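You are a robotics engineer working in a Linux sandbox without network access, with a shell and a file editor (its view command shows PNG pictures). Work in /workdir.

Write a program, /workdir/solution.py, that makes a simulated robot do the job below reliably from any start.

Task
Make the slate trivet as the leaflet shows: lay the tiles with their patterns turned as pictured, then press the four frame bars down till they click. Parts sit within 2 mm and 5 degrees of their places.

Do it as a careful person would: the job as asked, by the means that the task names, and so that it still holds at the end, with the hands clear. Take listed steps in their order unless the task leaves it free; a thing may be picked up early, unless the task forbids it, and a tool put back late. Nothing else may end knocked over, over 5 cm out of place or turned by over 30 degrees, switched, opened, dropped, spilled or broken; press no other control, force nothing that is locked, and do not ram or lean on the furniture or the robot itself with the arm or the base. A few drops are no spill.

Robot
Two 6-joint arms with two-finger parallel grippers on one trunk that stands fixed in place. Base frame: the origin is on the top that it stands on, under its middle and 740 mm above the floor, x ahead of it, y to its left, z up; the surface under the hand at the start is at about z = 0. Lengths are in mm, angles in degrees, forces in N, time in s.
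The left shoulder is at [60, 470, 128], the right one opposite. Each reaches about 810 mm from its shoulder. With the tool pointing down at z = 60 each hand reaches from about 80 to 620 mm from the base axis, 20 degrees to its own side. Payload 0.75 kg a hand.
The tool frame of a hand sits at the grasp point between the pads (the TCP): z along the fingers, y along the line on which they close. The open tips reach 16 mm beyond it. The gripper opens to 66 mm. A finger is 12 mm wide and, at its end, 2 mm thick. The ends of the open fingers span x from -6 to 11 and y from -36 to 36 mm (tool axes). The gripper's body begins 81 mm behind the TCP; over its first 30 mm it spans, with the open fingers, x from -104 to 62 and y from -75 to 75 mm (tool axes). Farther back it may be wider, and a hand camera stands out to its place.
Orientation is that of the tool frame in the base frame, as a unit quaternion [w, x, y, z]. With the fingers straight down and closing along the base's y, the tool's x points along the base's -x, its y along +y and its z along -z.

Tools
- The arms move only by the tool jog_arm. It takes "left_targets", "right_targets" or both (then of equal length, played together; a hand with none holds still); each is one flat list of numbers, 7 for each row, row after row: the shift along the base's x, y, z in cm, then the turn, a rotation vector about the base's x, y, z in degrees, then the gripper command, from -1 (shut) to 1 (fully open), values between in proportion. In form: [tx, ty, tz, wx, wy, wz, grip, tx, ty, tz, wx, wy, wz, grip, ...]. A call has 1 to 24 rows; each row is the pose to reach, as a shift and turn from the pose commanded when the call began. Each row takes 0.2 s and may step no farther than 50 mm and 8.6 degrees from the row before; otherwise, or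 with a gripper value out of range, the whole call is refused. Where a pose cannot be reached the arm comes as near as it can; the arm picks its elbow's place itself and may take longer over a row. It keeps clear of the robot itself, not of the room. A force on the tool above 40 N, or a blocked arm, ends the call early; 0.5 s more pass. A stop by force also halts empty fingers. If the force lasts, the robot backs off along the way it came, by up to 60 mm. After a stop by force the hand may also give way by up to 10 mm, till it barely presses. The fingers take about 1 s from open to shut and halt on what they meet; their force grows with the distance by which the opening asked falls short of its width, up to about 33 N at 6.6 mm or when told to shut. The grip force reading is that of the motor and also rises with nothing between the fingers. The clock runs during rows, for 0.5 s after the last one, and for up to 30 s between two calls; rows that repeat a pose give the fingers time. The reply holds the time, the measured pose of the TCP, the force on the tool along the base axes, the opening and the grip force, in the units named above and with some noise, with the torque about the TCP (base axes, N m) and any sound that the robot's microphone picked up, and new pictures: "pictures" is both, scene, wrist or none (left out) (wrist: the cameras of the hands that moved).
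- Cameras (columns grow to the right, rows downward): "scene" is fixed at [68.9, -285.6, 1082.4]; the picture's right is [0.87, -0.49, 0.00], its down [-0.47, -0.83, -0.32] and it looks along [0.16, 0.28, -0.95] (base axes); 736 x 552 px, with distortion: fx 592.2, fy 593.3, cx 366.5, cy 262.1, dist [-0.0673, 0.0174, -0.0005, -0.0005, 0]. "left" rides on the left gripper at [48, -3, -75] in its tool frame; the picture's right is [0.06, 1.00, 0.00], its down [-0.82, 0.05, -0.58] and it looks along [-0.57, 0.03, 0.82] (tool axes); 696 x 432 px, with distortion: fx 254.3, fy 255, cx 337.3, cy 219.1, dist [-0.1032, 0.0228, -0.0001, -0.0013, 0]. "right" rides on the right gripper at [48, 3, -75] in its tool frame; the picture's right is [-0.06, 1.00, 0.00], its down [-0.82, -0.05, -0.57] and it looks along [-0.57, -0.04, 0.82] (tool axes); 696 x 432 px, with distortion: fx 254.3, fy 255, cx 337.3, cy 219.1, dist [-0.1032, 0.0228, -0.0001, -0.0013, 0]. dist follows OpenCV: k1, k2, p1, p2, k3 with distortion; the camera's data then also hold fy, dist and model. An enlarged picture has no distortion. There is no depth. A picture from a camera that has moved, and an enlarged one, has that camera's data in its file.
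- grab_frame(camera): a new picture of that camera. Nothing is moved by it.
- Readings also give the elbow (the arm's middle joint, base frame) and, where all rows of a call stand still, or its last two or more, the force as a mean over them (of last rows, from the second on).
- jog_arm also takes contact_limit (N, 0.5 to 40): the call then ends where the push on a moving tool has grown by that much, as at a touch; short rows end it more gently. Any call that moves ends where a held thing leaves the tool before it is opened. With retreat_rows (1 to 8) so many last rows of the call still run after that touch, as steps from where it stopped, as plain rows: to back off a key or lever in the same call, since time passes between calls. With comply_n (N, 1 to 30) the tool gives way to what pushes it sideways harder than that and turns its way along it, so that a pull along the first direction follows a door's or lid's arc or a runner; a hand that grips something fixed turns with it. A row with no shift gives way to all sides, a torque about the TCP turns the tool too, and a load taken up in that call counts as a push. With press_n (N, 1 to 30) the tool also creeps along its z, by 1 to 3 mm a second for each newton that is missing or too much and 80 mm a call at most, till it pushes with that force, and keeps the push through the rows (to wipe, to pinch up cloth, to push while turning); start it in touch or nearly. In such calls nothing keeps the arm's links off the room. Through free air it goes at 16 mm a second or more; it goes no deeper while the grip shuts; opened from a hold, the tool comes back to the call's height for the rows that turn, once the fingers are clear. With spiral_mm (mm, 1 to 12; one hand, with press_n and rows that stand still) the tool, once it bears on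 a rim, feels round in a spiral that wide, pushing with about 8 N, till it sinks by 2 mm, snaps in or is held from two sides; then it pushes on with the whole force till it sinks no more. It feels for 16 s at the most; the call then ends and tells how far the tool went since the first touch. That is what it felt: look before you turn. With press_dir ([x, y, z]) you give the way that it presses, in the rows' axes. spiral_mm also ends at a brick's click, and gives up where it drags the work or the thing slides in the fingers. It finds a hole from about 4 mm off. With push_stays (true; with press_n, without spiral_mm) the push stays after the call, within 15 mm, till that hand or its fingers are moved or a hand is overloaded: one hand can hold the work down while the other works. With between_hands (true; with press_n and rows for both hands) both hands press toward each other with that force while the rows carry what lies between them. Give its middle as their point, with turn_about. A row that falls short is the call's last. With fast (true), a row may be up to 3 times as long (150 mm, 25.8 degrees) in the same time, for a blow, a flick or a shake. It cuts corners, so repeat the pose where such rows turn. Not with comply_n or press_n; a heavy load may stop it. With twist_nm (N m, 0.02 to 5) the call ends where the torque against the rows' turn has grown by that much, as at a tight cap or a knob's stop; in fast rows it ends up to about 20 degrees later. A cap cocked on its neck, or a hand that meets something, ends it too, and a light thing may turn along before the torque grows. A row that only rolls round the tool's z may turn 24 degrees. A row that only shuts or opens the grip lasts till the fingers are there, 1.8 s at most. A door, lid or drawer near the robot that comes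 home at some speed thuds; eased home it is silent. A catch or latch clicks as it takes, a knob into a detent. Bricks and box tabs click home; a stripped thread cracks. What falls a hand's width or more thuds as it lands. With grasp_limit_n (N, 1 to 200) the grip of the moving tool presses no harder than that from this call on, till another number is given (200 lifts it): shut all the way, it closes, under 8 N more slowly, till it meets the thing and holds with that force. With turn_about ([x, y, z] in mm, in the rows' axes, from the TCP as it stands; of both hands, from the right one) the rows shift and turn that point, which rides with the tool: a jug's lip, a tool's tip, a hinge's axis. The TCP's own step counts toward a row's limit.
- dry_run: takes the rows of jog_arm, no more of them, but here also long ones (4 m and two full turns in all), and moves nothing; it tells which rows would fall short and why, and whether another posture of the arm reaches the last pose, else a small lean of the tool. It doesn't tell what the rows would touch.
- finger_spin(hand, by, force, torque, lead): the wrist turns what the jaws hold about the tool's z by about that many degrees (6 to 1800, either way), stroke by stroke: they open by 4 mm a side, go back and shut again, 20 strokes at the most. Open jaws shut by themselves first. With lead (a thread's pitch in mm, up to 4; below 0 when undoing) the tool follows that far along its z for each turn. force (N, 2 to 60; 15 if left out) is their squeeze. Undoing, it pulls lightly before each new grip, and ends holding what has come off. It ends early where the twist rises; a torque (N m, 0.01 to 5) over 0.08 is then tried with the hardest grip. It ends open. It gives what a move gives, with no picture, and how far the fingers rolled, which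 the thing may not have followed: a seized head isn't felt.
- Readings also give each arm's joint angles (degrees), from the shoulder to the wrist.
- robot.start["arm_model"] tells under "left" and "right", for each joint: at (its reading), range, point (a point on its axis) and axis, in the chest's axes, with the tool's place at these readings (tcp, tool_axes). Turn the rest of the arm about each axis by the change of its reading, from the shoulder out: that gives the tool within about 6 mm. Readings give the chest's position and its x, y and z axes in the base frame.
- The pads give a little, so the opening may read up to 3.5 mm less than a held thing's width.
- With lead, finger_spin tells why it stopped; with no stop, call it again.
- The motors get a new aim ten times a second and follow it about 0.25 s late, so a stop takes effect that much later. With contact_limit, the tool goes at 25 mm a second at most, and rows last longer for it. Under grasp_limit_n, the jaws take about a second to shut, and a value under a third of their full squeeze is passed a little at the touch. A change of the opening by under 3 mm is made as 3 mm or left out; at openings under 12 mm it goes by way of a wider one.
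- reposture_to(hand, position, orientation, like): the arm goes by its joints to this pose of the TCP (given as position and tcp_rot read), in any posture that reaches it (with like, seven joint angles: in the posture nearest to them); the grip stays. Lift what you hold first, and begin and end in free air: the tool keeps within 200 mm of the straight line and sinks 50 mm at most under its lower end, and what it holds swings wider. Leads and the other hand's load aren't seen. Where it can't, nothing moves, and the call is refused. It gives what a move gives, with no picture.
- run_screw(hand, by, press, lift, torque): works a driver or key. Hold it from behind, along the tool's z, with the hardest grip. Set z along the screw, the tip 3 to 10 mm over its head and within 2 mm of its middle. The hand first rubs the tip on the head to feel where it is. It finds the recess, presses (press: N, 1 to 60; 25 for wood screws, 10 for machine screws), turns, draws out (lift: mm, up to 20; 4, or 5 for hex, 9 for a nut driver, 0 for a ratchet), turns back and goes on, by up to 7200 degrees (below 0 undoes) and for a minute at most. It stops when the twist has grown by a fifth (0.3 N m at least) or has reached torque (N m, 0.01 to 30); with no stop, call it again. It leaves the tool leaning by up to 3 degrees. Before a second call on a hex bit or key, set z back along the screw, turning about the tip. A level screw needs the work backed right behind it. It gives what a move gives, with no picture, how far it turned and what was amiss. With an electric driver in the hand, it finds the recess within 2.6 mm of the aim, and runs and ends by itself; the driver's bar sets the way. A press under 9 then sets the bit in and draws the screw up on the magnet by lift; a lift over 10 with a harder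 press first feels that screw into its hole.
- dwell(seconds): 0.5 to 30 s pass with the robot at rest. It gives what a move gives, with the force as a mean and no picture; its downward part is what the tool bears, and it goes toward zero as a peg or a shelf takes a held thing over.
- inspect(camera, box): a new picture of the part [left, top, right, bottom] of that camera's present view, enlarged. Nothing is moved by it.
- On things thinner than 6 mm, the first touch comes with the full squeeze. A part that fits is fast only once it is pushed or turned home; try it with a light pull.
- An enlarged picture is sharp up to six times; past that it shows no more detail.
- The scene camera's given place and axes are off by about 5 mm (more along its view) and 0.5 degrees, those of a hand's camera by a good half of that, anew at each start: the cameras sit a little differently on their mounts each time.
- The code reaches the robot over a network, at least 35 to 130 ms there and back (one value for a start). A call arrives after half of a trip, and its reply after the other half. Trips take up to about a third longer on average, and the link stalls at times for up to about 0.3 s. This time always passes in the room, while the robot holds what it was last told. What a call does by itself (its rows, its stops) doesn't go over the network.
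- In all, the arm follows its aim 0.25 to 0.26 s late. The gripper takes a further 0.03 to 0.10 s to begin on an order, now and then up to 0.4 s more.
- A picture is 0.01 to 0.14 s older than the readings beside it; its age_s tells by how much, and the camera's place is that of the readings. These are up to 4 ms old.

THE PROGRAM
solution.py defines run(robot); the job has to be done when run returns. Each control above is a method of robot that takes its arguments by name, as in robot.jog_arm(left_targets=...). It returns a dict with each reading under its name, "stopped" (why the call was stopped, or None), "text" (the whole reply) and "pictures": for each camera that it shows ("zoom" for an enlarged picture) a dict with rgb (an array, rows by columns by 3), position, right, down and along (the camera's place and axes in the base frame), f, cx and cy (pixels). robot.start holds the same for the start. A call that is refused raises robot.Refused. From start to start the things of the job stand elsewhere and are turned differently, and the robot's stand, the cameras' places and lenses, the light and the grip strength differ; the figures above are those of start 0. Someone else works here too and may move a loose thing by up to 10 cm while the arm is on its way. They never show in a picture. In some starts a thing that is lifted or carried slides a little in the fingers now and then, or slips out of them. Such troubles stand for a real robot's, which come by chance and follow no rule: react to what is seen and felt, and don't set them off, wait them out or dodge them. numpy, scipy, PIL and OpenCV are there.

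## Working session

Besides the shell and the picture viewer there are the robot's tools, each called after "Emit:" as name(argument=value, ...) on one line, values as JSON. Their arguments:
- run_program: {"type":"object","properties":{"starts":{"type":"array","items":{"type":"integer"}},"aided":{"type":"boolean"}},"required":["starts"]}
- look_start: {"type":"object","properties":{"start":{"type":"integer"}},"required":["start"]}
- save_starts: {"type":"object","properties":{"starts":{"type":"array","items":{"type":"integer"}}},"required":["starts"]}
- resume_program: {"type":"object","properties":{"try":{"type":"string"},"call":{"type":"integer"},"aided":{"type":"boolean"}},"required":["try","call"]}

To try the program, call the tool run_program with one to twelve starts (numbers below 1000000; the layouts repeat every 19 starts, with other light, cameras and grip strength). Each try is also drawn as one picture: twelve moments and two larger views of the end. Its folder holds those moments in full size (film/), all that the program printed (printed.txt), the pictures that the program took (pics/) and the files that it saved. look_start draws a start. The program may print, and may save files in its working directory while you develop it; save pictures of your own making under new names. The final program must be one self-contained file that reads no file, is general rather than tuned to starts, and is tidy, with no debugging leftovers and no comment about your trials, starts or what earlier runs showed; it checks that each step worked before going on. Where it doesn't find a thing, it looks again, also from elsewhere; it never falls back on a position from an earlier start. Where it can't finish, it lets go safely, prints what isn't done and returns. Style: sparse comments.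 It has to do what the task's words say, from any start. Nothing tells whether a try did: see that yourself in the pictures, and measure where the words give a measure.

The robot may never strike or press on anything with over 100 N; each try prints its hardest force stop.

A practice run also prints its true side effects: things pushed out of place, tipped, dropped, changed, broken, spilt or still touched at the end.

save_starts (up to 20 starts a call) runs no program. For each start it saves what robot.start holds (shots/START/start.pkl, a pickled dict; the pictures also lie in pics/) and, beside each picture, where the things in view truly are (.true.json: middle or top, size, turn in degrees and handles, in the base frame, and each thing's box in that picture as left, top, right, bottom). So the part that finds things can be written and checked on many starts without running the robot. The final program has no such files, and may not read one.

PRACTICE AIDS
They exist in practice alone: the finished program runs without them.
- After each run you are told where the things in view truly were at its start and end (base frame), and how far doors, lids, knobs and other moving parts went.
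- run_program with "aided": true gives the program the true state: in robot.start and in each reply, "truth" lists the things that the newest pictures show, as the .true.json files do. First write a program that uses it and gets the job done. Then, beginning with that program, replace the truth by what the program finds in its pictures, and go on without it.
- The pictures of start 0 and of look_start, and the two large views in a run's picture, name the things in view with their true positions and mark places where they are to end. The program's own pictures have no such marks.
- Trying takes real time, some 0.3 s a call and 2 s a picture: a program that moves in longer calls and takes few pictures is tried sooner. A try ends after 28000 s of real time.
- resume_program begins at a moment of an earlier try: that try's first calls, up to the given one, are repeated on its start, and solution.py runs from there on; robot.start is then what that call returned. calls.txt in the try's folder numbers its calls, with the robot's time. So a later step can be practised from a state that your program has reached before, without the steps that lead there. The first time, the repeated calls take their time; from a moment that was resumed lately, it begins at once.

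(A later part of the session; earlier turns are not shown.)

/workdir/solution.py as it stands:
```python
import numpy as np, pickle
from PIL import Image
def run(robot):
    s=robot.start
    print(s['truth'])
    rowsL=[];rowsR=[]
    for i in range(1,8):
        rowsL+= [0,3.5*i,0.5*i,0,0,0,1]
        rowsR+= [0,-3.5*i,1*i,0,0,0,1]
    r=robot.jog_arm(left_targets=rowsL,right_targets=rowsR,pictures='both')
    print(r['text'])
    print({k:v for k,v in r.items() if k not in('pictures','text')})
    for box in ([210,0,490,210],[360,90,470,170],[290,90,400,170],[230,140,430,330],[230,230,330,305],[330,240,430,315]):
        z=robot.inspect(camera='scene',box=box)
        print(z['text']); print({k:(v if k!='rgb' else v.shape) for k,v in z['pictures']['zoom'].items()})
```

View /workdir/runs/003_start7/film.png

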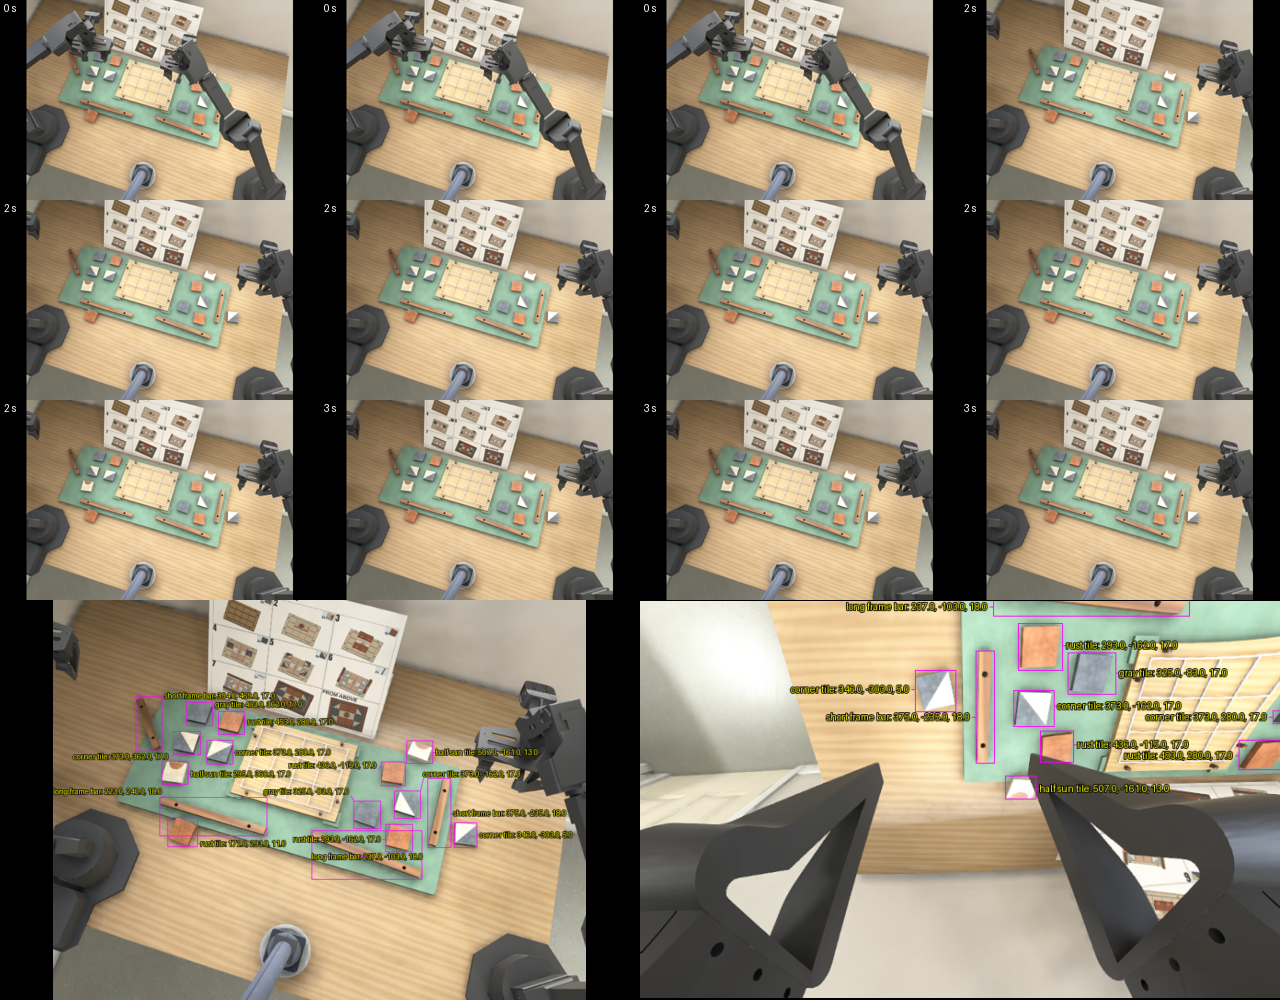

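View /workdir/runs/003_start7/pics/002_zoom.png

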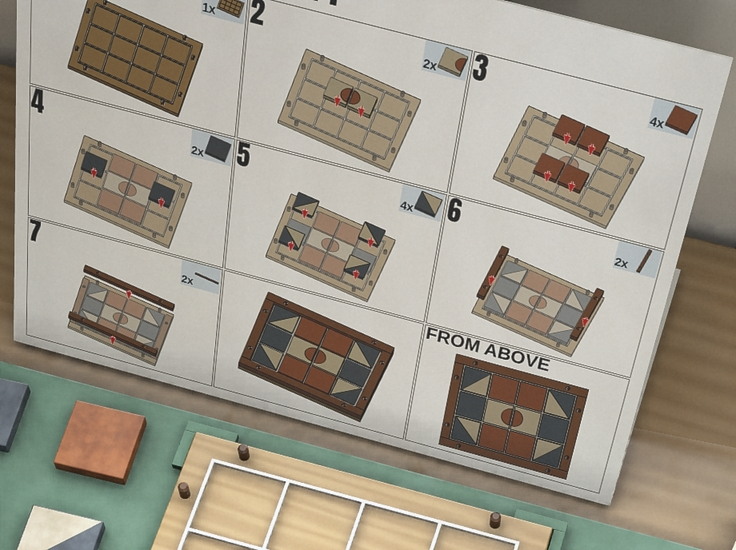

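View /workdir/runs/003_start7/pics/003_zoom.png

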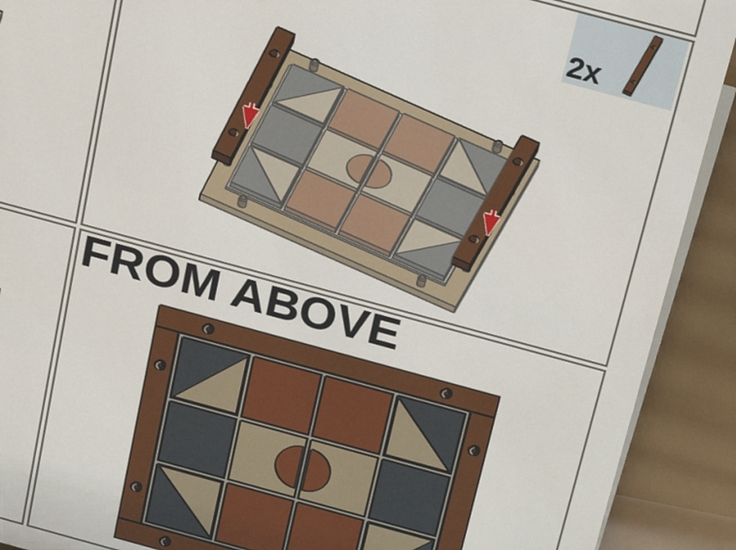

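View /workdir/runs/003_start7/pics/005_zoom.png

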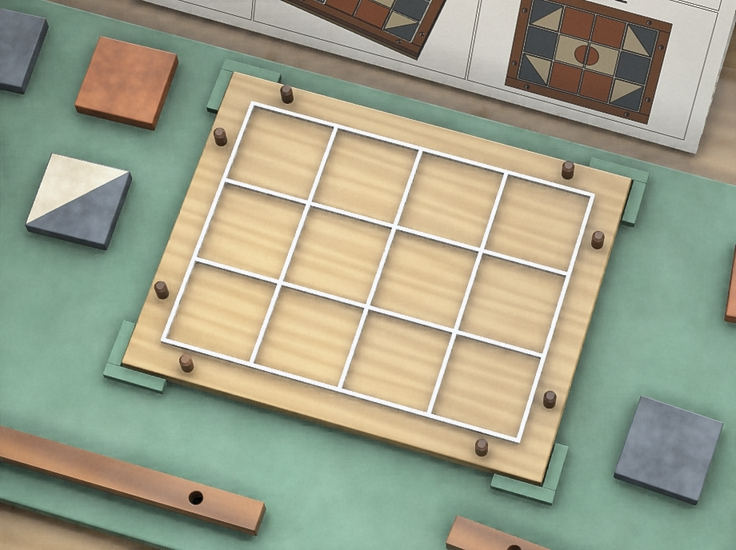

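View /workdir/runs/003_start7/pics/006_zoom.png

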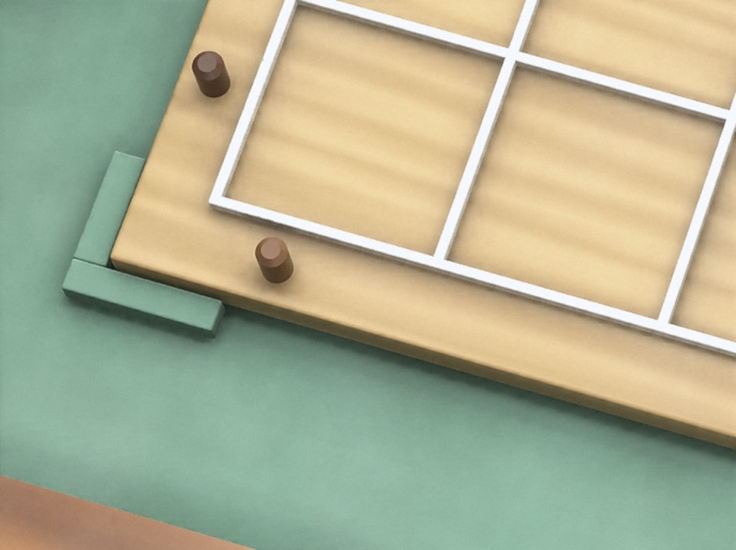

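```bash
cd /workdir; mkdir -p dev; cat > dev/x0.py <<'E'
import numpy as np, pickle
from scipy.spatial.transform import Rotation as Rot
class Log:
    def __init__(s,robot):
        s.r=robot; s.start=robot.start; s.Refused=robot.Refused; s.log=[('start',{},s.strip(robot.start))]; s.last=robot.start
    def strip(s,r):
        d={k:v for k,v in r.items() if k!='pictures'}
        d['pictures']={c:{k:v for k,v in p.items() if k!='rgb'} for c,p in (r.get('pictures') or {}).items()}
        return d
    def __getattr__(s,n):
        f=getattr(s.r,n)
        def g(**k):
            r=f(**k); s.log.append((n,k,s.strip(r)))
            if 'left_position' in r: s.last=r
            return r
        return g
    def save(s): pickle.dump(s.log,open('log.pkl','wb'))
def pose(r,h):
    q=r[h+'_tcp_rot']; return Rot.from_quat([q[1],q[2],q[3],q[0]]),np.array(r[h+'_position'])
DOWN=Rot.from_matrix(np.diag([-1.,1,-1]))
def jog(rb,h,d,w=(0,0,0),grip=1,hold=0,n=None,**k):
    d=np.array(d,float);w=np.array(w,float)
    n=n or int(max(1,np.ceil(np.linalg.norm(d)/30),np.ceil(np.linalg.norm(w)/7)))
    rows=[]
    for i in list(range(1,n+1))+[n]*hold: rows+=[*(d*i/n/10),*(w*i/n),grip]
    return rb.jog_arm(**{h+'_targets':[float(v) for v in rows]},**k)
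def goto(rb,h,p,R=DOWN,grip=1,it=2,**k):
    for i in range(it):
        R0,p0=pose(rb.last,h)
        r=jog(rb,h,np.array(p)-p0,(R*R0.inv()).as_rotvec(degrees=True),grip,hold=1,**(k if i==it-1 else {}))
    return r
E
cat dev/x0.py > solution.py; cat >> solution.py <<'E'
def run(robot):
    rb=Log(robot); h='left'
    jog(rb,'right',[0,-150,50])
    goto(rb,h,[350,120,200],it=1)
    goto(rb,h,[375,80,110],pictures='wrist')
    rb.inspect(camera=h,box=[170,0,520,216])
    goto(rb,h,[375,128,55],pictures='both')
    rb.inspect(camera=h,box=[170,0,520,216])
    rb.inspect(camera=h,box=[220,110,460,260])
    goto(rb,h,[330,160,55],DOWN*Rot.from_euler('y',25,degrees=True),pictures='wrist')
    rb.inspect(camera=h,box=[220,60,460,210])
    goto(rb,h,[375,100,70])
    for g in (0.5,0,-0.5,-1):
        jog(rb,h,[0,0,0],grip=g,hold=3,pictures='wrist')
    rb.inspect(camera=h,box=[280,130,400,210])
    for ax in range(3):
        for st in [1]*8+[-1]*10+[1]*2:
            d=np.zeros(3);d[ax]=st
            p0=pose(rb.last,h)[1]
            r=jog(rb,h,d,grip=-1)
            print(ax,st,np.round(pose(r,h)[1]-p0,1),r['left_force'],r['left_joint angles'],r['time_s'])
    rb.save()
E
```

```text
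(no output)
```

Emit:
run_program(starts=[7], aided=true)

```text
start 7: the program ran to its end; ended at 70 s after 79 calls; force stops 0; side effects: none; picture: runs/004_start7/film.png
truly, at the start (base frame, mm): corner tile middle [373.0, 280.0, 17.0], turned 2.0 degrees; rust tile middle [172.0, 293.0, 11.0], turned 174.0 degrees; rust tile middle [293.0, -162.0, 17.0], turned -88.0 degrees; corner tile middle [346.0, -303.0, 5.0], turned 10.0 degrees; gray tile middle [453.0, 362.0, 17.0], turned -87.0 degrees; half sun tile middle [507.0, -161.0, 13.0], turned -7.0 degrees; half sun tile middle [295.0, 360.0, 17.0], turned 8.0 degrees; gray tile middle [325.0, -83.0, 17.0], turned -3.0 degrees; corner tile middle [373.0, -162.0, 17.0], turned 88.0 degrees; rust tile middle [453.0, 280.0, 17.0], turned -88.0 degrees; rust tile middle [436.0, -115.0, 17.0], turned -174.0 degrees; corner tile middle [373.0, 362.0, 17.0], turned -86.0 degrees; long frame bar middle [223.0, 240.0, 18.0], turned -90.0 degrees; long frame bar middle [237.0, -103.0, 18.0], turned -94.0 degrees; short frame bar middle [394.0, 469.0, 17.0], turned 133.0 degrees; short frame bar middle [375.0, -235.0, 18.0], turned -90.0 degrees
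truly, at the end (base frame, mm): corner tile middle [373.0, 280.0, 17.0], turned 2.0 degrees; rust tile middle [172.0, 293.0, 11.0], turned 174.0 degrees; rust tile middle [293.0, -162.0, 17.0], turned -88.0 degrees; corner tile middle [346.0, -303.0, 5.0], turned 10.0 degrees; gray tile middle [453.0, 362.0, 17.0], turned -87.0 degrees; half sun tile middle [507.0, -161.0, 13.0], turned -7.0 degrees; half sun tile middle [295.0, 360.0, 17.0], turned 8.0 degrees; gray tile middle [325.0, -83.0, 17.0], turned -3.0 degrees; corner tile middle [373.0, -162.0, 17.0], turned 88.0 degrees; rust tile middle [453.0, 280.0, 17.0], turned -88.0 degrees; rust tile middle [436.0, -115.0, 17.0], turned -174.0 degrees; corner tile middle [373.0, 362.0, 17.0], turned -86.0 degrees; long frame bar middle [223.0, 240.0, 18.0], turned -90.0 degrees; long frame bar middle [237.0, -103.0, 18.0], turned -94.0 degrees; short frame bar middle [394.0, 469.0, 17.0], turned 133.0 degrees; short frame bar middle [375.0, -235.0, 18.0], turned -90.0 degrees
6.2
1 -1 [ 0.7 -0.7  1. ] [-0.7, 1.5, -1.2] [49.2, 30.1, 0.0, 78.8, -0.3, 71.9, 49.5] 47.0
1 -1 [ 0.4 -1.2  1.8] [-0.6, 1.8, -0.8] [49.2, 30.1, 0.0, 78.4, -0.3, 72.1, 49.5] 47.9
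1 -1 [-0.5 -1.1  0.7] [-1.3, 1.0, -0.2] [49.4, 30.1, 0.0, 78.3, -0.3, 72.1, 49.6] 48.7
1 -1 [ 0.8 -0.8  1.7] [-1.4, 1.4, -0.8] [49.4, 30.1, 0.0, 77.9, -0.3, 72.3, 49.6] 49.5
1 -1 [-0.3 -1.5  1.3] [-1.7, 1.9, -0.8] [49.5, 30.1, 0.0, 77.7, -0.3, 72.3, 49.8] 50.3
1 -1 [ 0.5 -0.5  1. ] [-2.2, 2.2, -0.3] [49.5, 30.1, 0.0, 77.5, -0.3, 72.4, 49.8] 51.1
1 -1 [ 0.6 -2.   2.2] [-2.3, 2.5, -1.4] [49.6, 30.1, 0.0, 77.0, -0.3, 72.7, 49.9] 51.9
1 1 [-0.2 -0.2  0. ] [-0.3, 1.5, -0.6] [49.6, 30.1, 0.0, 77.0, -0.3, 72.7, 49.9] 52.7
1 1 [ 0.   0.  -0.1] [0.2, -1.2, 1.1] [49.6, 30.1, 0.0, 77.0, -0.3, 72.7, 49.9] 53.5
2 1 [ 0.   0.  -0.1] [-0.4, 1.1, -0.7] [49.6, 30.1, 0.0, 77.0, -0.3, 72.7, 49.9] 54.3
2 1 [-0.2  0.3  0. ] [-1.0, 0.3, -0.5] [49.6, 30.1, 0.0, 77.0, -0.3, 72.7, 49.9] 55.3
2 1 [-0.2  0.2  0. ] [0.7, -0.9, -0.4] [49.6, 30.1, 0.0, 77.0, -0.3, 72.9, 49.9] 56.1
2 1 [-0.4  0.6  0.1] [0.0, 2.1, -0.2] [49.6, 30.1, 0.0, 77.0, -0.3, 73.1, 49.9] 56.9
2 1 [-0.4  0.4  0.1] [-0.4, 0.8, -0.9] [49.6, 30.1, 0.0, 76.9, -0.3, 73.3, 49.9] 57.7
2 1 [-0.1  0.4  0. ] [-0.7, 0.9, -0.6] [49.6, 30.1, 0.0, 76.9, -0.3, 73.4, 49.9] 58.5
2 1 [ 0.  -0.1  0.2] [-0.8, 0.3, -1.3] [49.6, 30.1, 0.0, 76.9, -0.3, 73.4, 49.9] 59.3
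2 1 [-0.3  0.1  0.4] [-0.7, 1.0, -0.6] [49.6, 30.1, 0.0, 76.8, -0.3, 73.6, 49.9] 60.3
2 -1 [ 0.  -0.1  0.2] [0.1, 0.8, -1.4] [49.6, 30.1, 0.0, 76.8, -0.3, 73.6, 49.9] 61.1
2 -1 [0.1 0.  0.2] [0.0, 0.0, -0.6] [49.6, 30.1, 0.0, 76.8, -0.3, 73.6, 49.9] 61.9
2 -1 [ 0.2 -0.2  0. ] [-0.2, -0.7, 0.0] [49.6, 30.1, 0.0, 76.8, -0.3, 73.6, 49.9] 62.7
2 -1 [ 0.2 -0.3  0.1] [0.4, -0.6, 0.5] [49.6, 30.1, 0.0, 76.8, -0.3, 73.4, 49.9] 63.5
2 -1 [ 0.4 -0.5  0. ] [0.8, -1.0, 0.4] [49.6, 30.1, 0.0, 76.8, -0.3, 73.2, 49.9] 64.3
2 -1 [ 0.3 -0.2 -0.1] [0.2, -0.6, 0.4] [49.6, 30.1, 0.0, 76.8, -0.3, 73.1, 49.9] 65.1
2 -1 [ 0.3 -0.3 -0.1] [0.6, -0.1, 0.5] [49.6, 30.1, 0.0, 76.8, -0.3, 73.0, 49.9] 65.9
2 -1 [ 0.  -0.2 -0.7] [1.0, -0.9, 1.3] [49.6, 30.1, 0.0, 76.9, -0.3, 72.7, 49.9] 66.7
2 -1 [ 0.1 -0.1 -0.1] [0.6, -0.1, -0.2] [49.6, 30.1, 0.0, 77.0, -0.3, 72.7, 49.9] 67.5
2 -1 [ 0.3 -0.4 -0.2] [0.0, -0.5, 0.9] [49.6, 30.1, 0.0, 77.0, -0.3, 72.5, 49.9] 68.3
2 1 [-0.6  0.8 -0.8] [0.6, -0.7, 0.3] [49.6, 30.1, 0.0, 77.2, -0.3, 72.5, 49.9] 69.2
2 1 [ 0.   0.  -0.1] [0.6, 0.2, -0.1] [49.6, 30.1, 0.0, 77.2, -0.3, 72.5, 49.9] 70.0
```

```bash
cd /workdir; head -32 runs/004_start7/printed.txt; ls runs/004_start7 runs/004_start7/pics | grep -v json | tr '\n' ' '; python3 -c "
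from PIL import Image
import glob
fs=sorted(glob.glob('runs/004_start7/pics/*.png'))[3:]
fs=[f for f in fs if 'scene' not in f]
print(fs)
for k in range(2):
    im=Image.new('RGB',(696*2,432*3))
    for n,f in enumerate(fs[k*6:k*6+6]): im.paste(Image.open(f),((n%2)*696,(n//2)*432))
    im.save(f'tmp/w{k}.png')
"
```

```text
0 1 [ 0.2 -0.2  0.2] [-1.8, 1.8, -0.3] [49.6, 29.9, 0.0, 77.4, -0.2, 72.5, 49.8] 22.0
0 1 [0.2 0.1 0.1] [-1.7, 2.2, -1.1] [49.6, 30.0, 0.0, 77.4, -0.2, 72.5, 49.8] 22.9
0 1 [ 1.4 -0.3  1.4] [-2.5, 2.7, -0.4] [49.5, 30.1, 0.0, 77.0, -0.2, 72.7, 49.8] 23.7
0 1 [0.1 0.  0. ] [-1.9, 2.9, -0.1] [49.5, 30.1, 0.0, 77.0, -0.2, 72.7, 49.8] 24.5
0 1 [ 1.5  0.3 -0.6] [-2.4, 2.5, -1.2] [49.3, 30.2, 0.0, 76.8, -0.2, 72.7, 49.6] 25.3
0 1 [ 0.7 -0.5  0.5] [-2.7, 2.4, 0.7] [49.3, 30.3, 0.0, 76.5, -0.2, 72.9, 49.6] 26.1
0 1 [ 1.4 -0.3  0.3] [-2.3, 1.8, -0.5] [49.2, 30.6, 0.0, 76.1, -0.2, 73.1, 49.5] 26.9
0 1 [ 1.1  0.5 -0.7] [-2.4, 2.5, 0.0] [49.0, 30.7, 0.0, 76.0, -0.2, 73.1, 49.4] 27.7
0 -1 [ 0.4 -0.2  0.3] [-1.2, 2.1, 0.1] [49.0, 30.7, 0.0, 75.9, -0.2, 73.1, 49.3] 28.5
0 -1 [ 0.   0.  -0.1] [-2.2, 1.2, 0.1] [49.0, 30.7, 0.0, 75.9, -0.2, 73.1, 49.3] 29.3
0 -1 [0. 0. 0.] [-0.6, 0.3, -0.5] [49.0, 30.7, 0.0, 75.9, -0.2, 73.1, 49.3] 30.1
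0 -1 [-1.   0.2 -0.6] [0.9, -1.0, 1.2] [49.1, 30.7, 0.0, 76.0, -0.2, 73.1, 49.4] 30.9
0 -1 [-1.1  0.1 -1.7] [2.0, -1.7, 0.5] [49.2, 30.7, 0.0, 76.4, -0.2, 72.9, 49.5] 31.8
0 -1 [-1.8  0.1 -1.4] [1.7, -2.0, 1.0] [49.4, 30.7, 0.0, 76.7, -0.2, 72.8, 49.6] 32.6
0 -1 [-0.1  0.1 -0.2] [1.1, -0.3, -0.2] [49.4, 30.7, 0.0, 76.7, -0.2, 72.8, 49.6] 33.4
0 -1 [-0.7 -0.7 -0.1] [2.1, -1.7, 0.3] [49.5, 30.7, 0.0, 76.8, -0.2, 72.8, 49.7] 34.2
0 -1 [-1.7  0.9 -1.8] [3.1, -2.0, -0.6] [49.6, 30.7, 0.0, 77.2, -0.2, 72.6, 49.9] 35.0
0 -1 [-1.6 -0.4 -1.3] [2.7, -2.4, -0.5] [49.7, 30.7, 0.0, 77.5, -0.2, 72.4, 50.0] 35.8
0 1 [-0.1  0.   0. ] [1.7, -2.0, 0.3] [49.7, 30.6, 0.0, 77.5, -0.2, 72.4, 50.0] 36.6
0 1 [0.  0.  0.1] [0.4, -0.1, -1.0] [49.7, 30.6, 0.0, 77.5, -0.3, 72.4, 50.0] 37.4
1 1 [0.3 0.1 0.2] [0.0, -0.8, -1.1] [49.7, 30.6, 0.0, 77.4, -0.3, 72.4, 50.0] 38.2
1 1 [0.9 0.6 0.1] [0.9, -2.2, -0.4] [49.6, 30.6, 0.0, 77.5, -0.3, 72.4, 49.9] 39.0
1 1 [-0.7  0.5 -0.6] [2.9, -2.8, -0.4] [49.6, 30.6, 0.0, 77.6, -0.3, 72.4, 49.9] 39.8
1 1 [-0.2  2.  -1.9] [3.0, -4.1, -1.0] [49.4, 30.6, 0.0, 78.0, -0.3, 72.3, 49.7] 40.6
1 1 [-0.2  0.7 -0.6] [3.0, -3.7, -0.7] [49.4, 30.5, 0.0, 78.2, -0.3, 72.2, 49.7] 41.4
1 1 [ 0.3  1.1 -0.3] [2.9, -3.4, 0.0] [49.3, 30.5, 0.0, 78.4, -0.3, 72.2, 49.6] 42.2
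1 1 [ 0.3  1.3 -0.2] [2.7, -3.3, -0.9] [49.2, 30.3, 0.0, 78.7, -0.3, 72.0, 49.5] 43.0
1 1 [-0.9  1.  -0.4] [3.1, -3.3, -0.5] [49.2, 30.1, 0.0, 79.1, -0.3, 71.9, 49.5] 43.8
1 -1 [0.  0.  0.1] [2.7, -3.6, 0.1] [49.2, 30.1, 0.0, 79.1, -0.3, 71.9, 49.5] 44.6
1 -1 [0.  0.  0.2] [0.7, -1.3, -0.8] [49.2, 30.1, 0.0, 79.1, -0.3, 71.9, 49.5] 45.5
1 -1 [ 0.4 -0.5  0.6] [-0.8, -0.2, -1.4] [49.2, 30.1, 0.0, 79.0, -0.3, 71.9, 49.5] 46.2
1 -1 [ 0.7 -0.7  1. ] [-0.7, 1.5, -1.2] [49.2, 30.1, 0.0, 78.8, -0.3, 71.9, 49.5] 47.0
runs/004_start7: calls.txt film film.png log.pkl pics printed.txt solution.py  runs/004_start7/pics: 000_left.png 000_right.png 000_scene.png 005_left.png 006_zoom.png 008_left.png 008_scene.png 009_zoom.png 010_zoom.png 012_left.png 013_zoom.png 017_left.png 018_left.png 019_left.png 020_left.png 022_zoom.png ['runs/004_start7/pics/005_left.png', 'runs/004_start7/pics/006_zoom.png', 'runs/004_start7/pics/008_left.png', 'runs/004_start7/pics/009_zoom.png', 'runs/004_start7/pics/010_zoom.png', 'runs/004_start7/pics/012_left.png', 'runs/004_start7/pics/013_zoom.png', 'runs/004_start7/pics/017_left.png', 'runs/004_start7/pics/018_left.png', 'runs/004_start7/pics/019_left.png', 'runs/004_start7/pics/020_left.png', 'runs/004_start7/pics/022_zoom.png']
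```

View /workdir/tmp/w0.png

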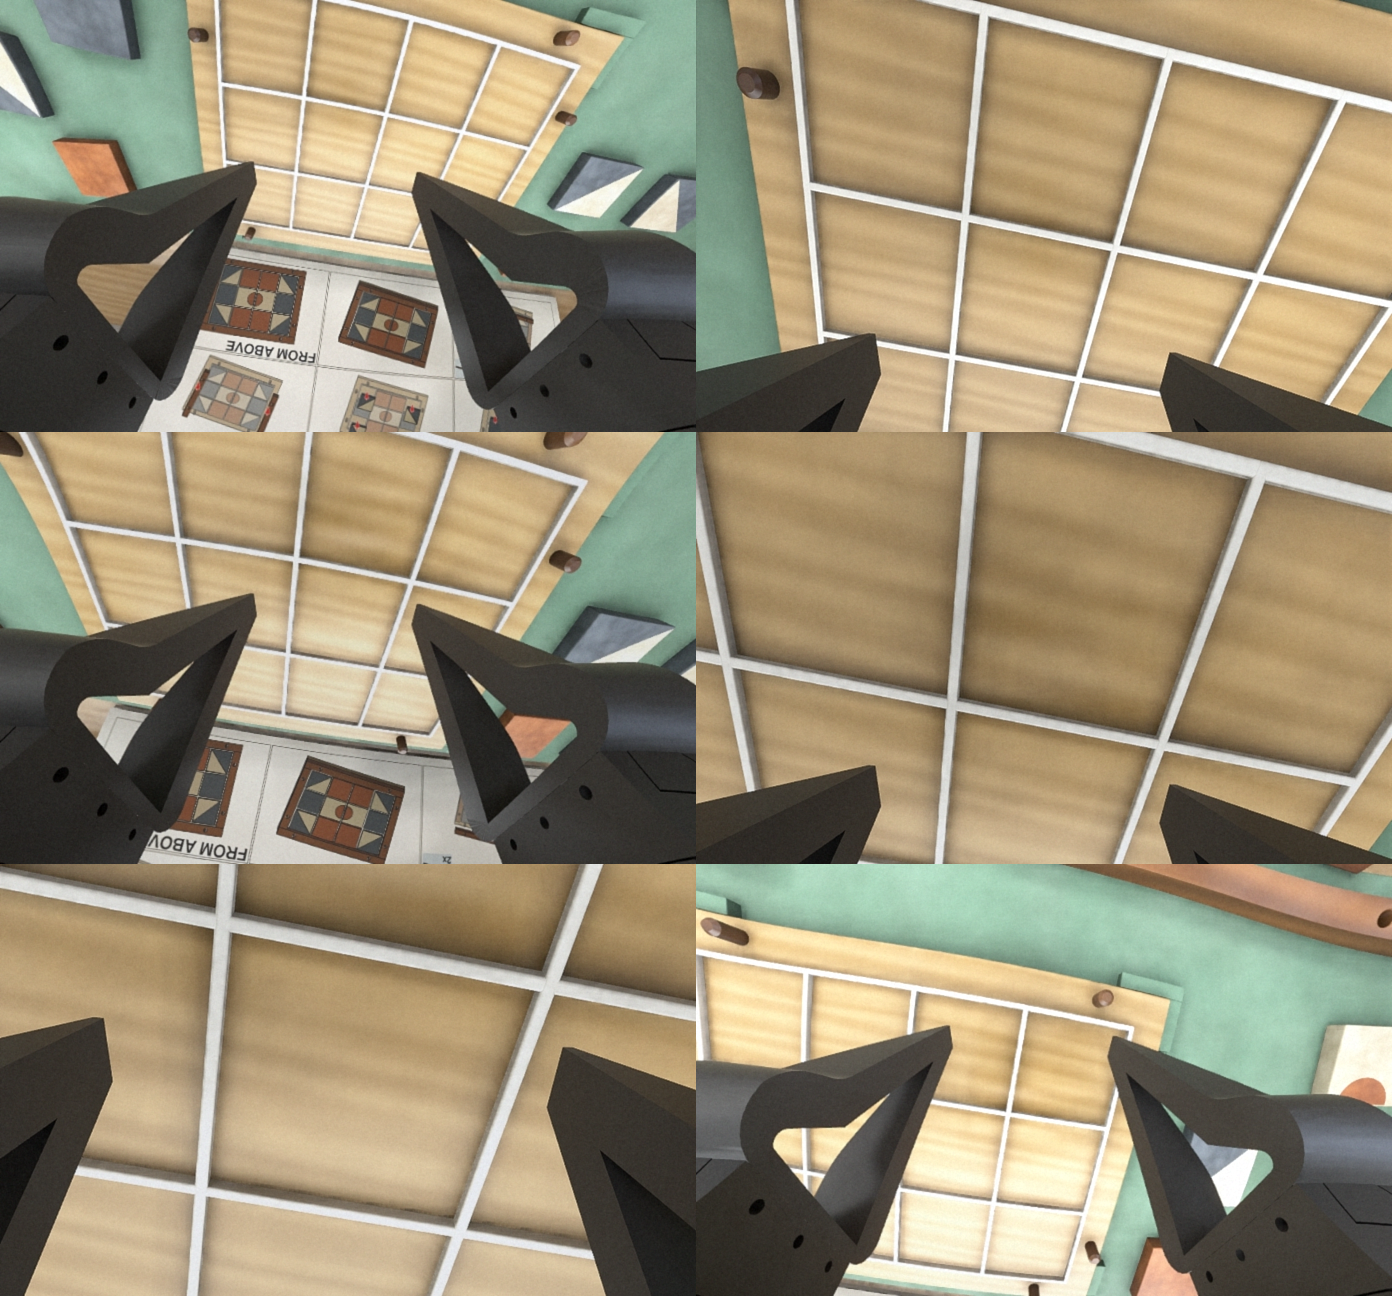

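View /workdir/tmp/w1.png

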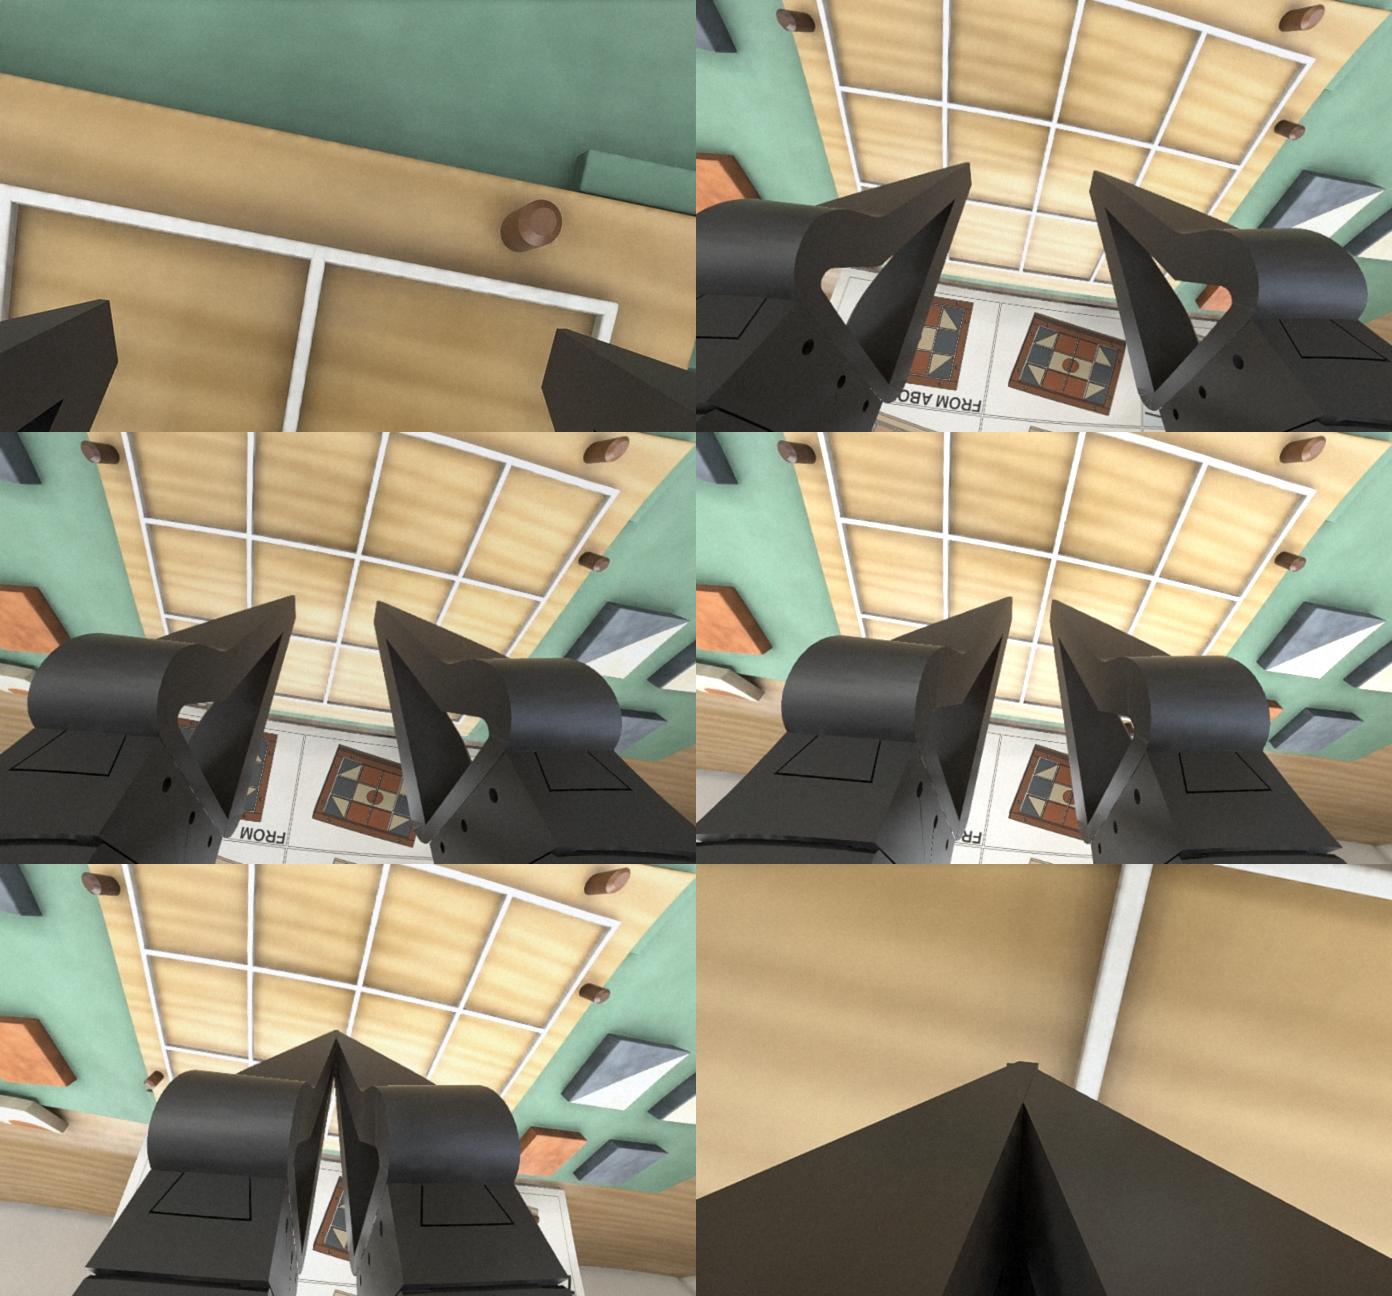

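```bash
cd /workdir; cat > dev/util.py <<'E'
import json,pickle,glob,os,numpy as np,cv2
from PIL import Image
np.set_printoptions(precision=2,suppress=True,linewidth=170)
def pic(path):
    d=json.load(open(path[:-4]+'.json')); d={k:(np.array(v) if isinstance(v,list) else v) for k,v in d.items()}
    d['rgb']=np.array(Image.open(path).convert('RGB')); return d
def log(run): return pickle.load(open(run+'/log.pkl','rb'))
def save(name,im): Image.fromarray(np.clip(im,0,255).astype(np.uint8)).save('/workdir/tmp/'+name+'.png')
def tile(ims,cols):
    h=max(i.shape[0] for i in ims);w=max(i.shape[1] for i in ims);rows=-(-len(ims)//cols)
    o=np.zeros((h*rows,w*cols,3),np.uint8)
    for n,i in enumerate(ims): o[n//cols*h:n//cols*h+i.shape[0],n%cols*w:n%cols*w+i.shape[1]]=np.clip(i,0,255)
    return o
E
cat > dev/g0.py <<'E'
from util import *
from scipy.spatial.transform import Rotation as Rot
from scipy.optimize import least_squares
def camT(p):
    R=np.stack([p['right'],p['down'],p['along']],1);u,_,v=np.linalg.svd(R);T=np.eye(4);T[:3,:3]=u@v;T[:3,3]=p['position'];return T
def proj(p,Pc):
    x=Pc[...,0]/Pc[...,2];y=Pc[...,1]/Pc[...,2]
    if 'dist' in p:
        k1,k2,p1,p2,k3=p['dist'];r=x*x+y*y;g=1+k1*r+k2*r*r
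        x,y=x*g+2*p1*x*y+p2*(r+2*x*x),y*g+p1*(r+2*y*y)+2*p2*x*y
    return np.stack([p['f']*x+p['cx'],p.get('fy',p['f'])*y+p['cy']],-1)
def ap(T,P): return P@T[:3,:3].T+T[:3,3]
def plane(p,uv,z):
    T=camT(p);d=T[:3,:3]@np.array([(uv[0]-p['cx'])/p['f'],(uv[1]-p['cy'])/p['f'],1]);return T[:3,3]+d*(z-T[2,3])/d[2]
if __name__=='__main__':
    p=pic('../runs/003_start7/pics/005_zoom.png')
    for uv in [(253,103),(594,196),(520,440),(163,339)]: print('rib',plane(p,uv,22))
    for uv in [(233,72),(633,178),(542,483),(122,360)]: print('base',plane(p,uv,20))
    for uv in [(286,91),(219,133),(160,287),(186,360),(482,445),(550,397),(598,237),(568,167)]: print('peg',plane(p,uv,30))
    for uv in [(102,38),(179,55),(156,122),(76,105)]: print('tile 453,280',plane(p,uv,22))
E
cd dev; python3 g0.py; cat ../runs/004_start7/pics/006_zoom.json ../runs/004_start7/pics/005_left.json; python3 -c "
from util import *
for i,(n,k,r) in enumerate(log('../runs/004_start7')[:20]): print(i,n,r.get('left_position'),r.get('left_tcp_rot'),r.get('left_grip_width'),r.get('left_force'),list(r['pictures']))
"
```

```text
rib [457.13 212.71  22.  ]
rib [456.56   4.58  22.  ]
rib [301.95   4.04  22.  ]
rib [301.64 212.53  22.  ]
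base [474.24 231.35  20.  ]
base [475.14 -13.87  20.  ]
base [282.29 -14.26  20.  ]
base [283.81 230.75  20.  ]
peg [466.34 194.6   30.  ]
peg [429.12 223.02  30.  ]
peg [328.11 222.66  30.  ]
peg [290.94 193.85  30.  ]
peg [290.62  22.51  30.  ]
peg [328.01  -5.39  30.  ]
peg [428.62  -5.03  30.  ]
peg [466.23  23.26  30.  ]
tile 453,280 [472.5  313.08  22.  ]
tile 453,280 [474.84 265.24  22.  ]
tile 453,280 [428.94 263.04  22.  ]
tile 453,280 [425.96 311.91  22.  ]
{"position": [327.4, 78.0, 185.9], "right": [-0.0608, 0.9981, -0.0013], "down": [0.8134, 0.0503, 0.5795], "along": [0.5785, 0.0342, -0.815], "f": 453.1, "cx": 329.9, "cy": 438.0, "age_s": 0.025}{"position": [327.4, 78.0, 185.9], "right": [-0.0608, 0.9981, -0.0013], "down": [0.8134, 0.0503, 0.5795], "along": [0.5785, 0.0342, -0.815], "f": 254.3, "cx": 337.3, "cy": 219.1, "fy": 255.0, "dist": [-0.1032, 0.0228, -0.0001, -0.0013, 0], "model": "radial", "age_s": 0.038}0 start [322.3, 266.9, 288.9] [-0.005, 0.002, 1.0, 0.004] 66.0 [-0.1, -0.3, -0.5] ['scene', 'right', 'left']
1 jog_arm [322.2, 266.8, 288.9] [-0.005, 0.002, 1.0, 0.004] 66.0 [0.3, -1.2, 0.9] []
2 jog_arm [348.1, 122.8, 198.2] [-0.002, 0.001, 1.0, 0.003] 66.0 [-2.5, 3.1, -1.6] []
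3 jog_arm [374.8, 82.5, 109.5] [0.0, -0.001, 1.0, 0.002] 66.0 [-2.8, 3.6, 0.5] []
4 jog_arm [375.8, 79.9, 110.3] [0.003, -0.001, 1.0, -0.001] 66.0 [-1.5, 3.0, -1.1] ['left']
5 inspect None None None None ['zoom']
6 jog_arm [373.7, 126.6, 46.3] [-0.008, 0.001, 1.0, 0.007] 66.0 [2.9, -3.6, -0.5] []
7 jog_arm [373.7, 126.3, 55.3] [0.0, 0.0, 1.0, -0.002] 66.0 [2.1, -2.2, -1.1] ['scene', 'left']
8 inspect None None None None ['zoom']
9 inspect None None None None ['zoom']
10 jog_arm [332.8, 159.1, 67.3] [-0.204, -0.003, 0.979, -0.011] 66.0 [-0.4, 2.1, 0.2] []
11 jog_arm [329.8, 161.3, 54.6] [-0.218, -0.004, 0.976, 0.001] 66.0 [-1.2, 0.6, 0.3] ['left']
12 inspect None None None None ['zoom']
13 jog_arm [372.1, 101.5, 67.2] [-0.008, 0.006, 1.0, 0.005] 66.0 [-1.4, 2.9, 0.3] []
14 jog_arm [376.3, 99.9, 67.1] [0.002, -0.002, 1.0, 0.001] 66.0 [-1.0, 1.3, 0.1] []
15 jog_arm [376.5, 99.4, 68.3] [0.002, -0.002, 1.0, 0.001] 50.1 [-1.9, 1.9, -0.3] ['left']
16 jog_arm [376.6, 99.3, 68.4] [0.002, -0.002, 1.0, 0.001] 33.0 [-1.2, 2.4, 0.5] ['left']
17 jog_arm [376.7, 99.2, 68.5] [0.003, -0.002, 1.0, 0.001] 16.0 [-0.6, 1.7, 0.7] ['left']
18 jog_arm [376.8, 99.0, 68.5] [0.003, -0.002, 1.0, 0.001] 0.0 [-1.8, 1.9, -0.4] ['left']
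19 inspect None None None None ['zoom']
```

```bash
cd /workdir/dev; cat > t1.py <<'E'
from g0 import *
for i in range(0,19,3):
    s=pickle.load(open(f'../shots/{i}/start.pkl','rb'))
    for h in('left','right'):
        p=s['pictures'][h];q=s[h+'_tcp_rot'];T=np.eye(4);T[:3,:3]=Rot.from_quat([*q[1:],q[0]]).as_matrix();T[:3,3]=s[h+'_position']
        M=np.linalg.inv(T)@camT(p)
        print(i,h,M[:3,3],Rot.from_matrix(M[:3,:3]).as_rotvec(degrees=True),p['f'],p['cx'],p['cy'],p['dist']*100)
    p=s['pictures']['scene'];print('   ',p['f'],p['fy'],p['cx'],p['cy'],p['dist']*100)
ims=[]
for i in range(12):
    a=pic(f'../shots/{i}/pics/000_left.png')['rgb'];ims.append(a[110:290,200:480])
    a=pic(f'../shots/{i}/pics/000_right.png')['rgb'];ims.append(a[110:290,200:480])
save('a',tile(ims,4))
E
python3 t1.py
```

```text
0 left [ 48.59  -2.53 -75.74] [-28.14 -26.32  83.48] 254.3 337.3 219.1 [-10.32   2.28  -0.01  -0.13   0.  ]
0 right [ 47.39   2.18 -75.35] [-26.82 -28.45  90.19] 254.3 337.3 219.1 [-10.32   2.28  -0.01  -0.13   0.  ]
    592.2 593.3 366.5 262.1 [-6.73  1.74 -0.05 -0.05  0.  ]
3 left [ 46.47  -3.65 -75.59] [-28.18 -26.46  83.51] 254.3 337.3 219.1 [-10.32   2.28  -0.01  -0.13   0.  ]
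3 right [ 47.09   3.73 -75.18] [-26.9  -28.61  90.16] 254.3 337.3 219.1 [-10.32   2.28  -0.01  -0.13   0.  ]
    609.6 610.7 366.5 262.1 [-6.73  1.74 -0.05 -0.05  0.  ]
6 left [ 48.45  -3.69 -75.65] [-28.18 -26.4   83.65] 254.3 337.3 219.1 [-10.32   2.28  -0.01  -0.13   0.  ]
6 right [ 46.49   2.68 -75.37] [-26.82 -28.51  90.23] 254.3 337.3 219.1 [-10.32   2.28  -0.01  -0.13   0.  ]
    617.0 618.2 366.5 262.1 [-6.73  1.74 -0.05 -0.05  0.  ]
9 left [ 46.4   -2.73 -75.76] [-28.16 -26.3   83.62] 254.3 337.3 219.1 [-10.32   2.28  -0.01  -0.13   0.  ]
9 right [ 48.05   3.94 -75.29] [-26.92 -28.47  90.22] 254.3 337.3 219.1 [-10.32   2.28  -0.01  -0.13   0.  ]
    675.7 677.0 366.5 262.1 [-6.73  1.74 -0.05 -0.05  0.  ]
12 left [ 47.2   -3.68 -75.77] [-28.1  -26.37  83.64] 254.3 337.3 219.1 [-10.32   2.28  -0.01  -0.13   0.  ]
12 right [ 47.08   3.67 -75.57] [-26.76 -28.55  90.32] 254.3 337.3 219.1 [-10.32   2.28  -0.01  -0.13   0.  ]
    631.0 632.2 366.5 262.1 [-6.73  1.74 -0.05 -0.05  0.  ]
15 left [ 46.79  -2.82 -75.67] [-28.05 -26.44  83.57] 254.3 337.3 219.1 [-10.32   2.28  -0.01  -0.13   0.  ]
15 right [ 47.99   3.57 -75.68] [-26.93 -28.53  90.25] 254.3 337.3 219.1 [-10.32   2.28  -0.01  -0.13   0.  ]
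    647.6 648.8 366.5 262.1 [-6.73  1.74 -0.05 -0.05  0.  ]
18 left [ 47.95  -3.34 -75.55] [-28.14 -26.5   83.57] 254.3 337.3 219.1 [-10.32   2.28  -0.01  -0.13   0.  ]
18 right [ 46.58   3.02 -75.38] [-26.85 -28.59  90.2 ] 254.3 337.3 219.1 [-10.32   2.28  -0.01  -0.13   0.  ]
    713.1 714.5 366.5 262.1 [-6.73  1.74 -0.05 -0.05  0.  ]
```

View /workdir/tmp/a.png

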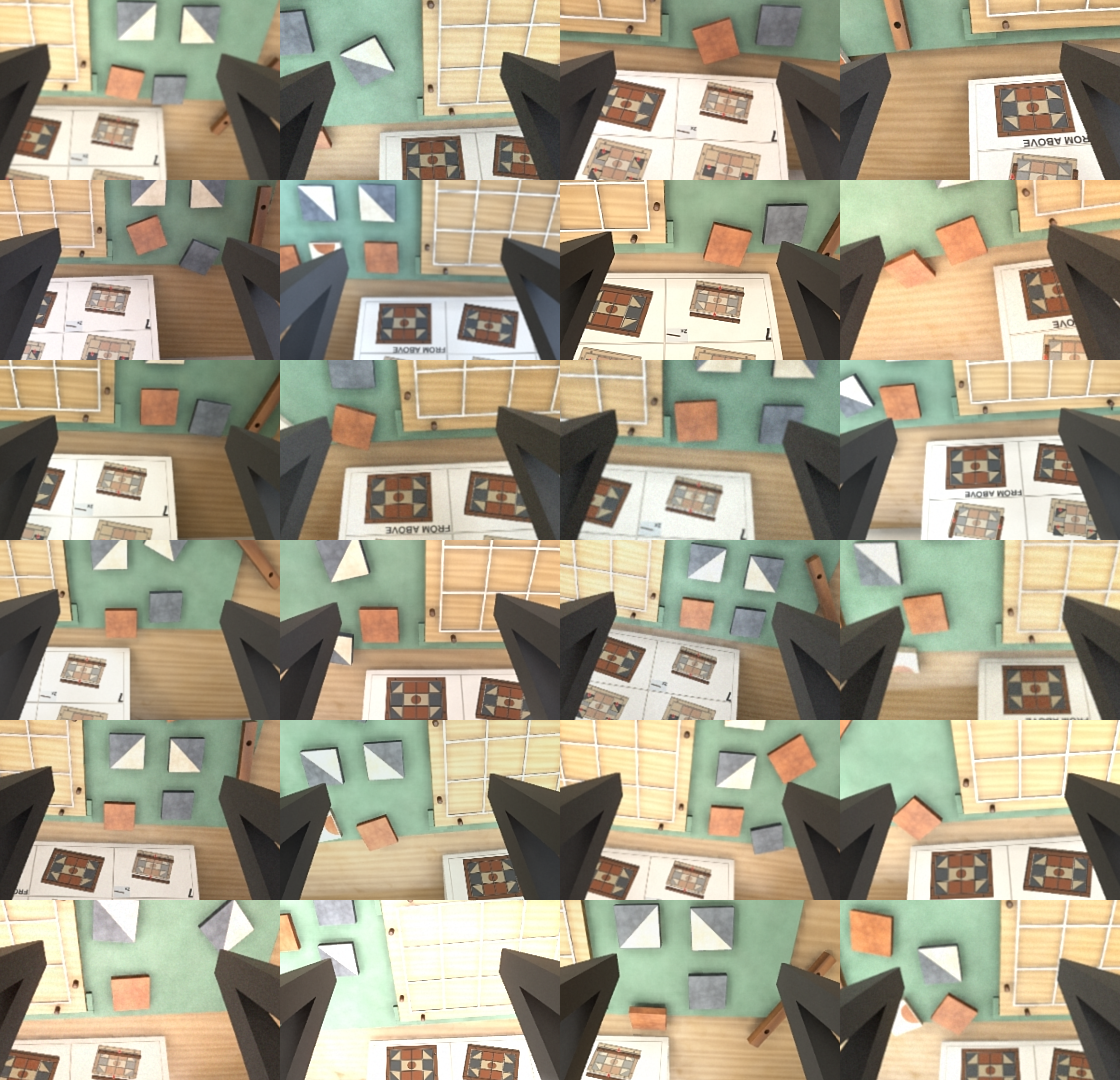

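```bash
cd /workdir; cat dev/x0.py > solution.py; cat >> solution.py <<'E'
def run(robot):
    rb=Log(robot); rng=np.random.default_rng(1)
    for h,o,sg in (('right','left',-1),('left','right',1)):
        goto(rb,o,[300,-sg*380,230],it=1)
        goto(rb,h,[340,sg*80,200],it=1)
        for i in range(22):
            yaw=rng.uniform(-100,100) if i>3 else 0
            tilt=rng.uniform(-20,25) if i>3 else 0
            R=Rot.from_euler('z',yaw,degrees=True)*DOWN*Rot.from_euler('y',tilt,degrees=True)
            p=[rng.uniform(290,390),sg*rng.uniform(30,130),rng.uniform(75,150)]
            if i==0: p=[350,sg*60,180]
            goto(rb,h,p,R,it=1)
            rb.inspect(camera=h,box=[0,0,696,432] if i%2 else [150,0,530,200])
            if i<2: rb.grab_frame(camera=h)
        goto(rb,h,[375,sg*70,70])
        rb.inspect(camera=h,box=[150,0,530,200])
        for i in range(14):
            d=rng.normal(size=3)*[3,3,2]
            jog(rb,h,d,rng.normal(size=3)*0.7)
            rb.inspect(camera=h,box=[150,0,530,200])
        for g in (1,0.45,0,-0.5):
            jog(rb,h,[0,0,0],grip=g,hold=3)
            rb.inspect(camera=h,box=[200,130,480,260])
            rb.grab_frame(camera=h)
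        goto(rb,h,[340,sg*80,200],it=1)
    rb.save()
E
```

```text
(no output)
```

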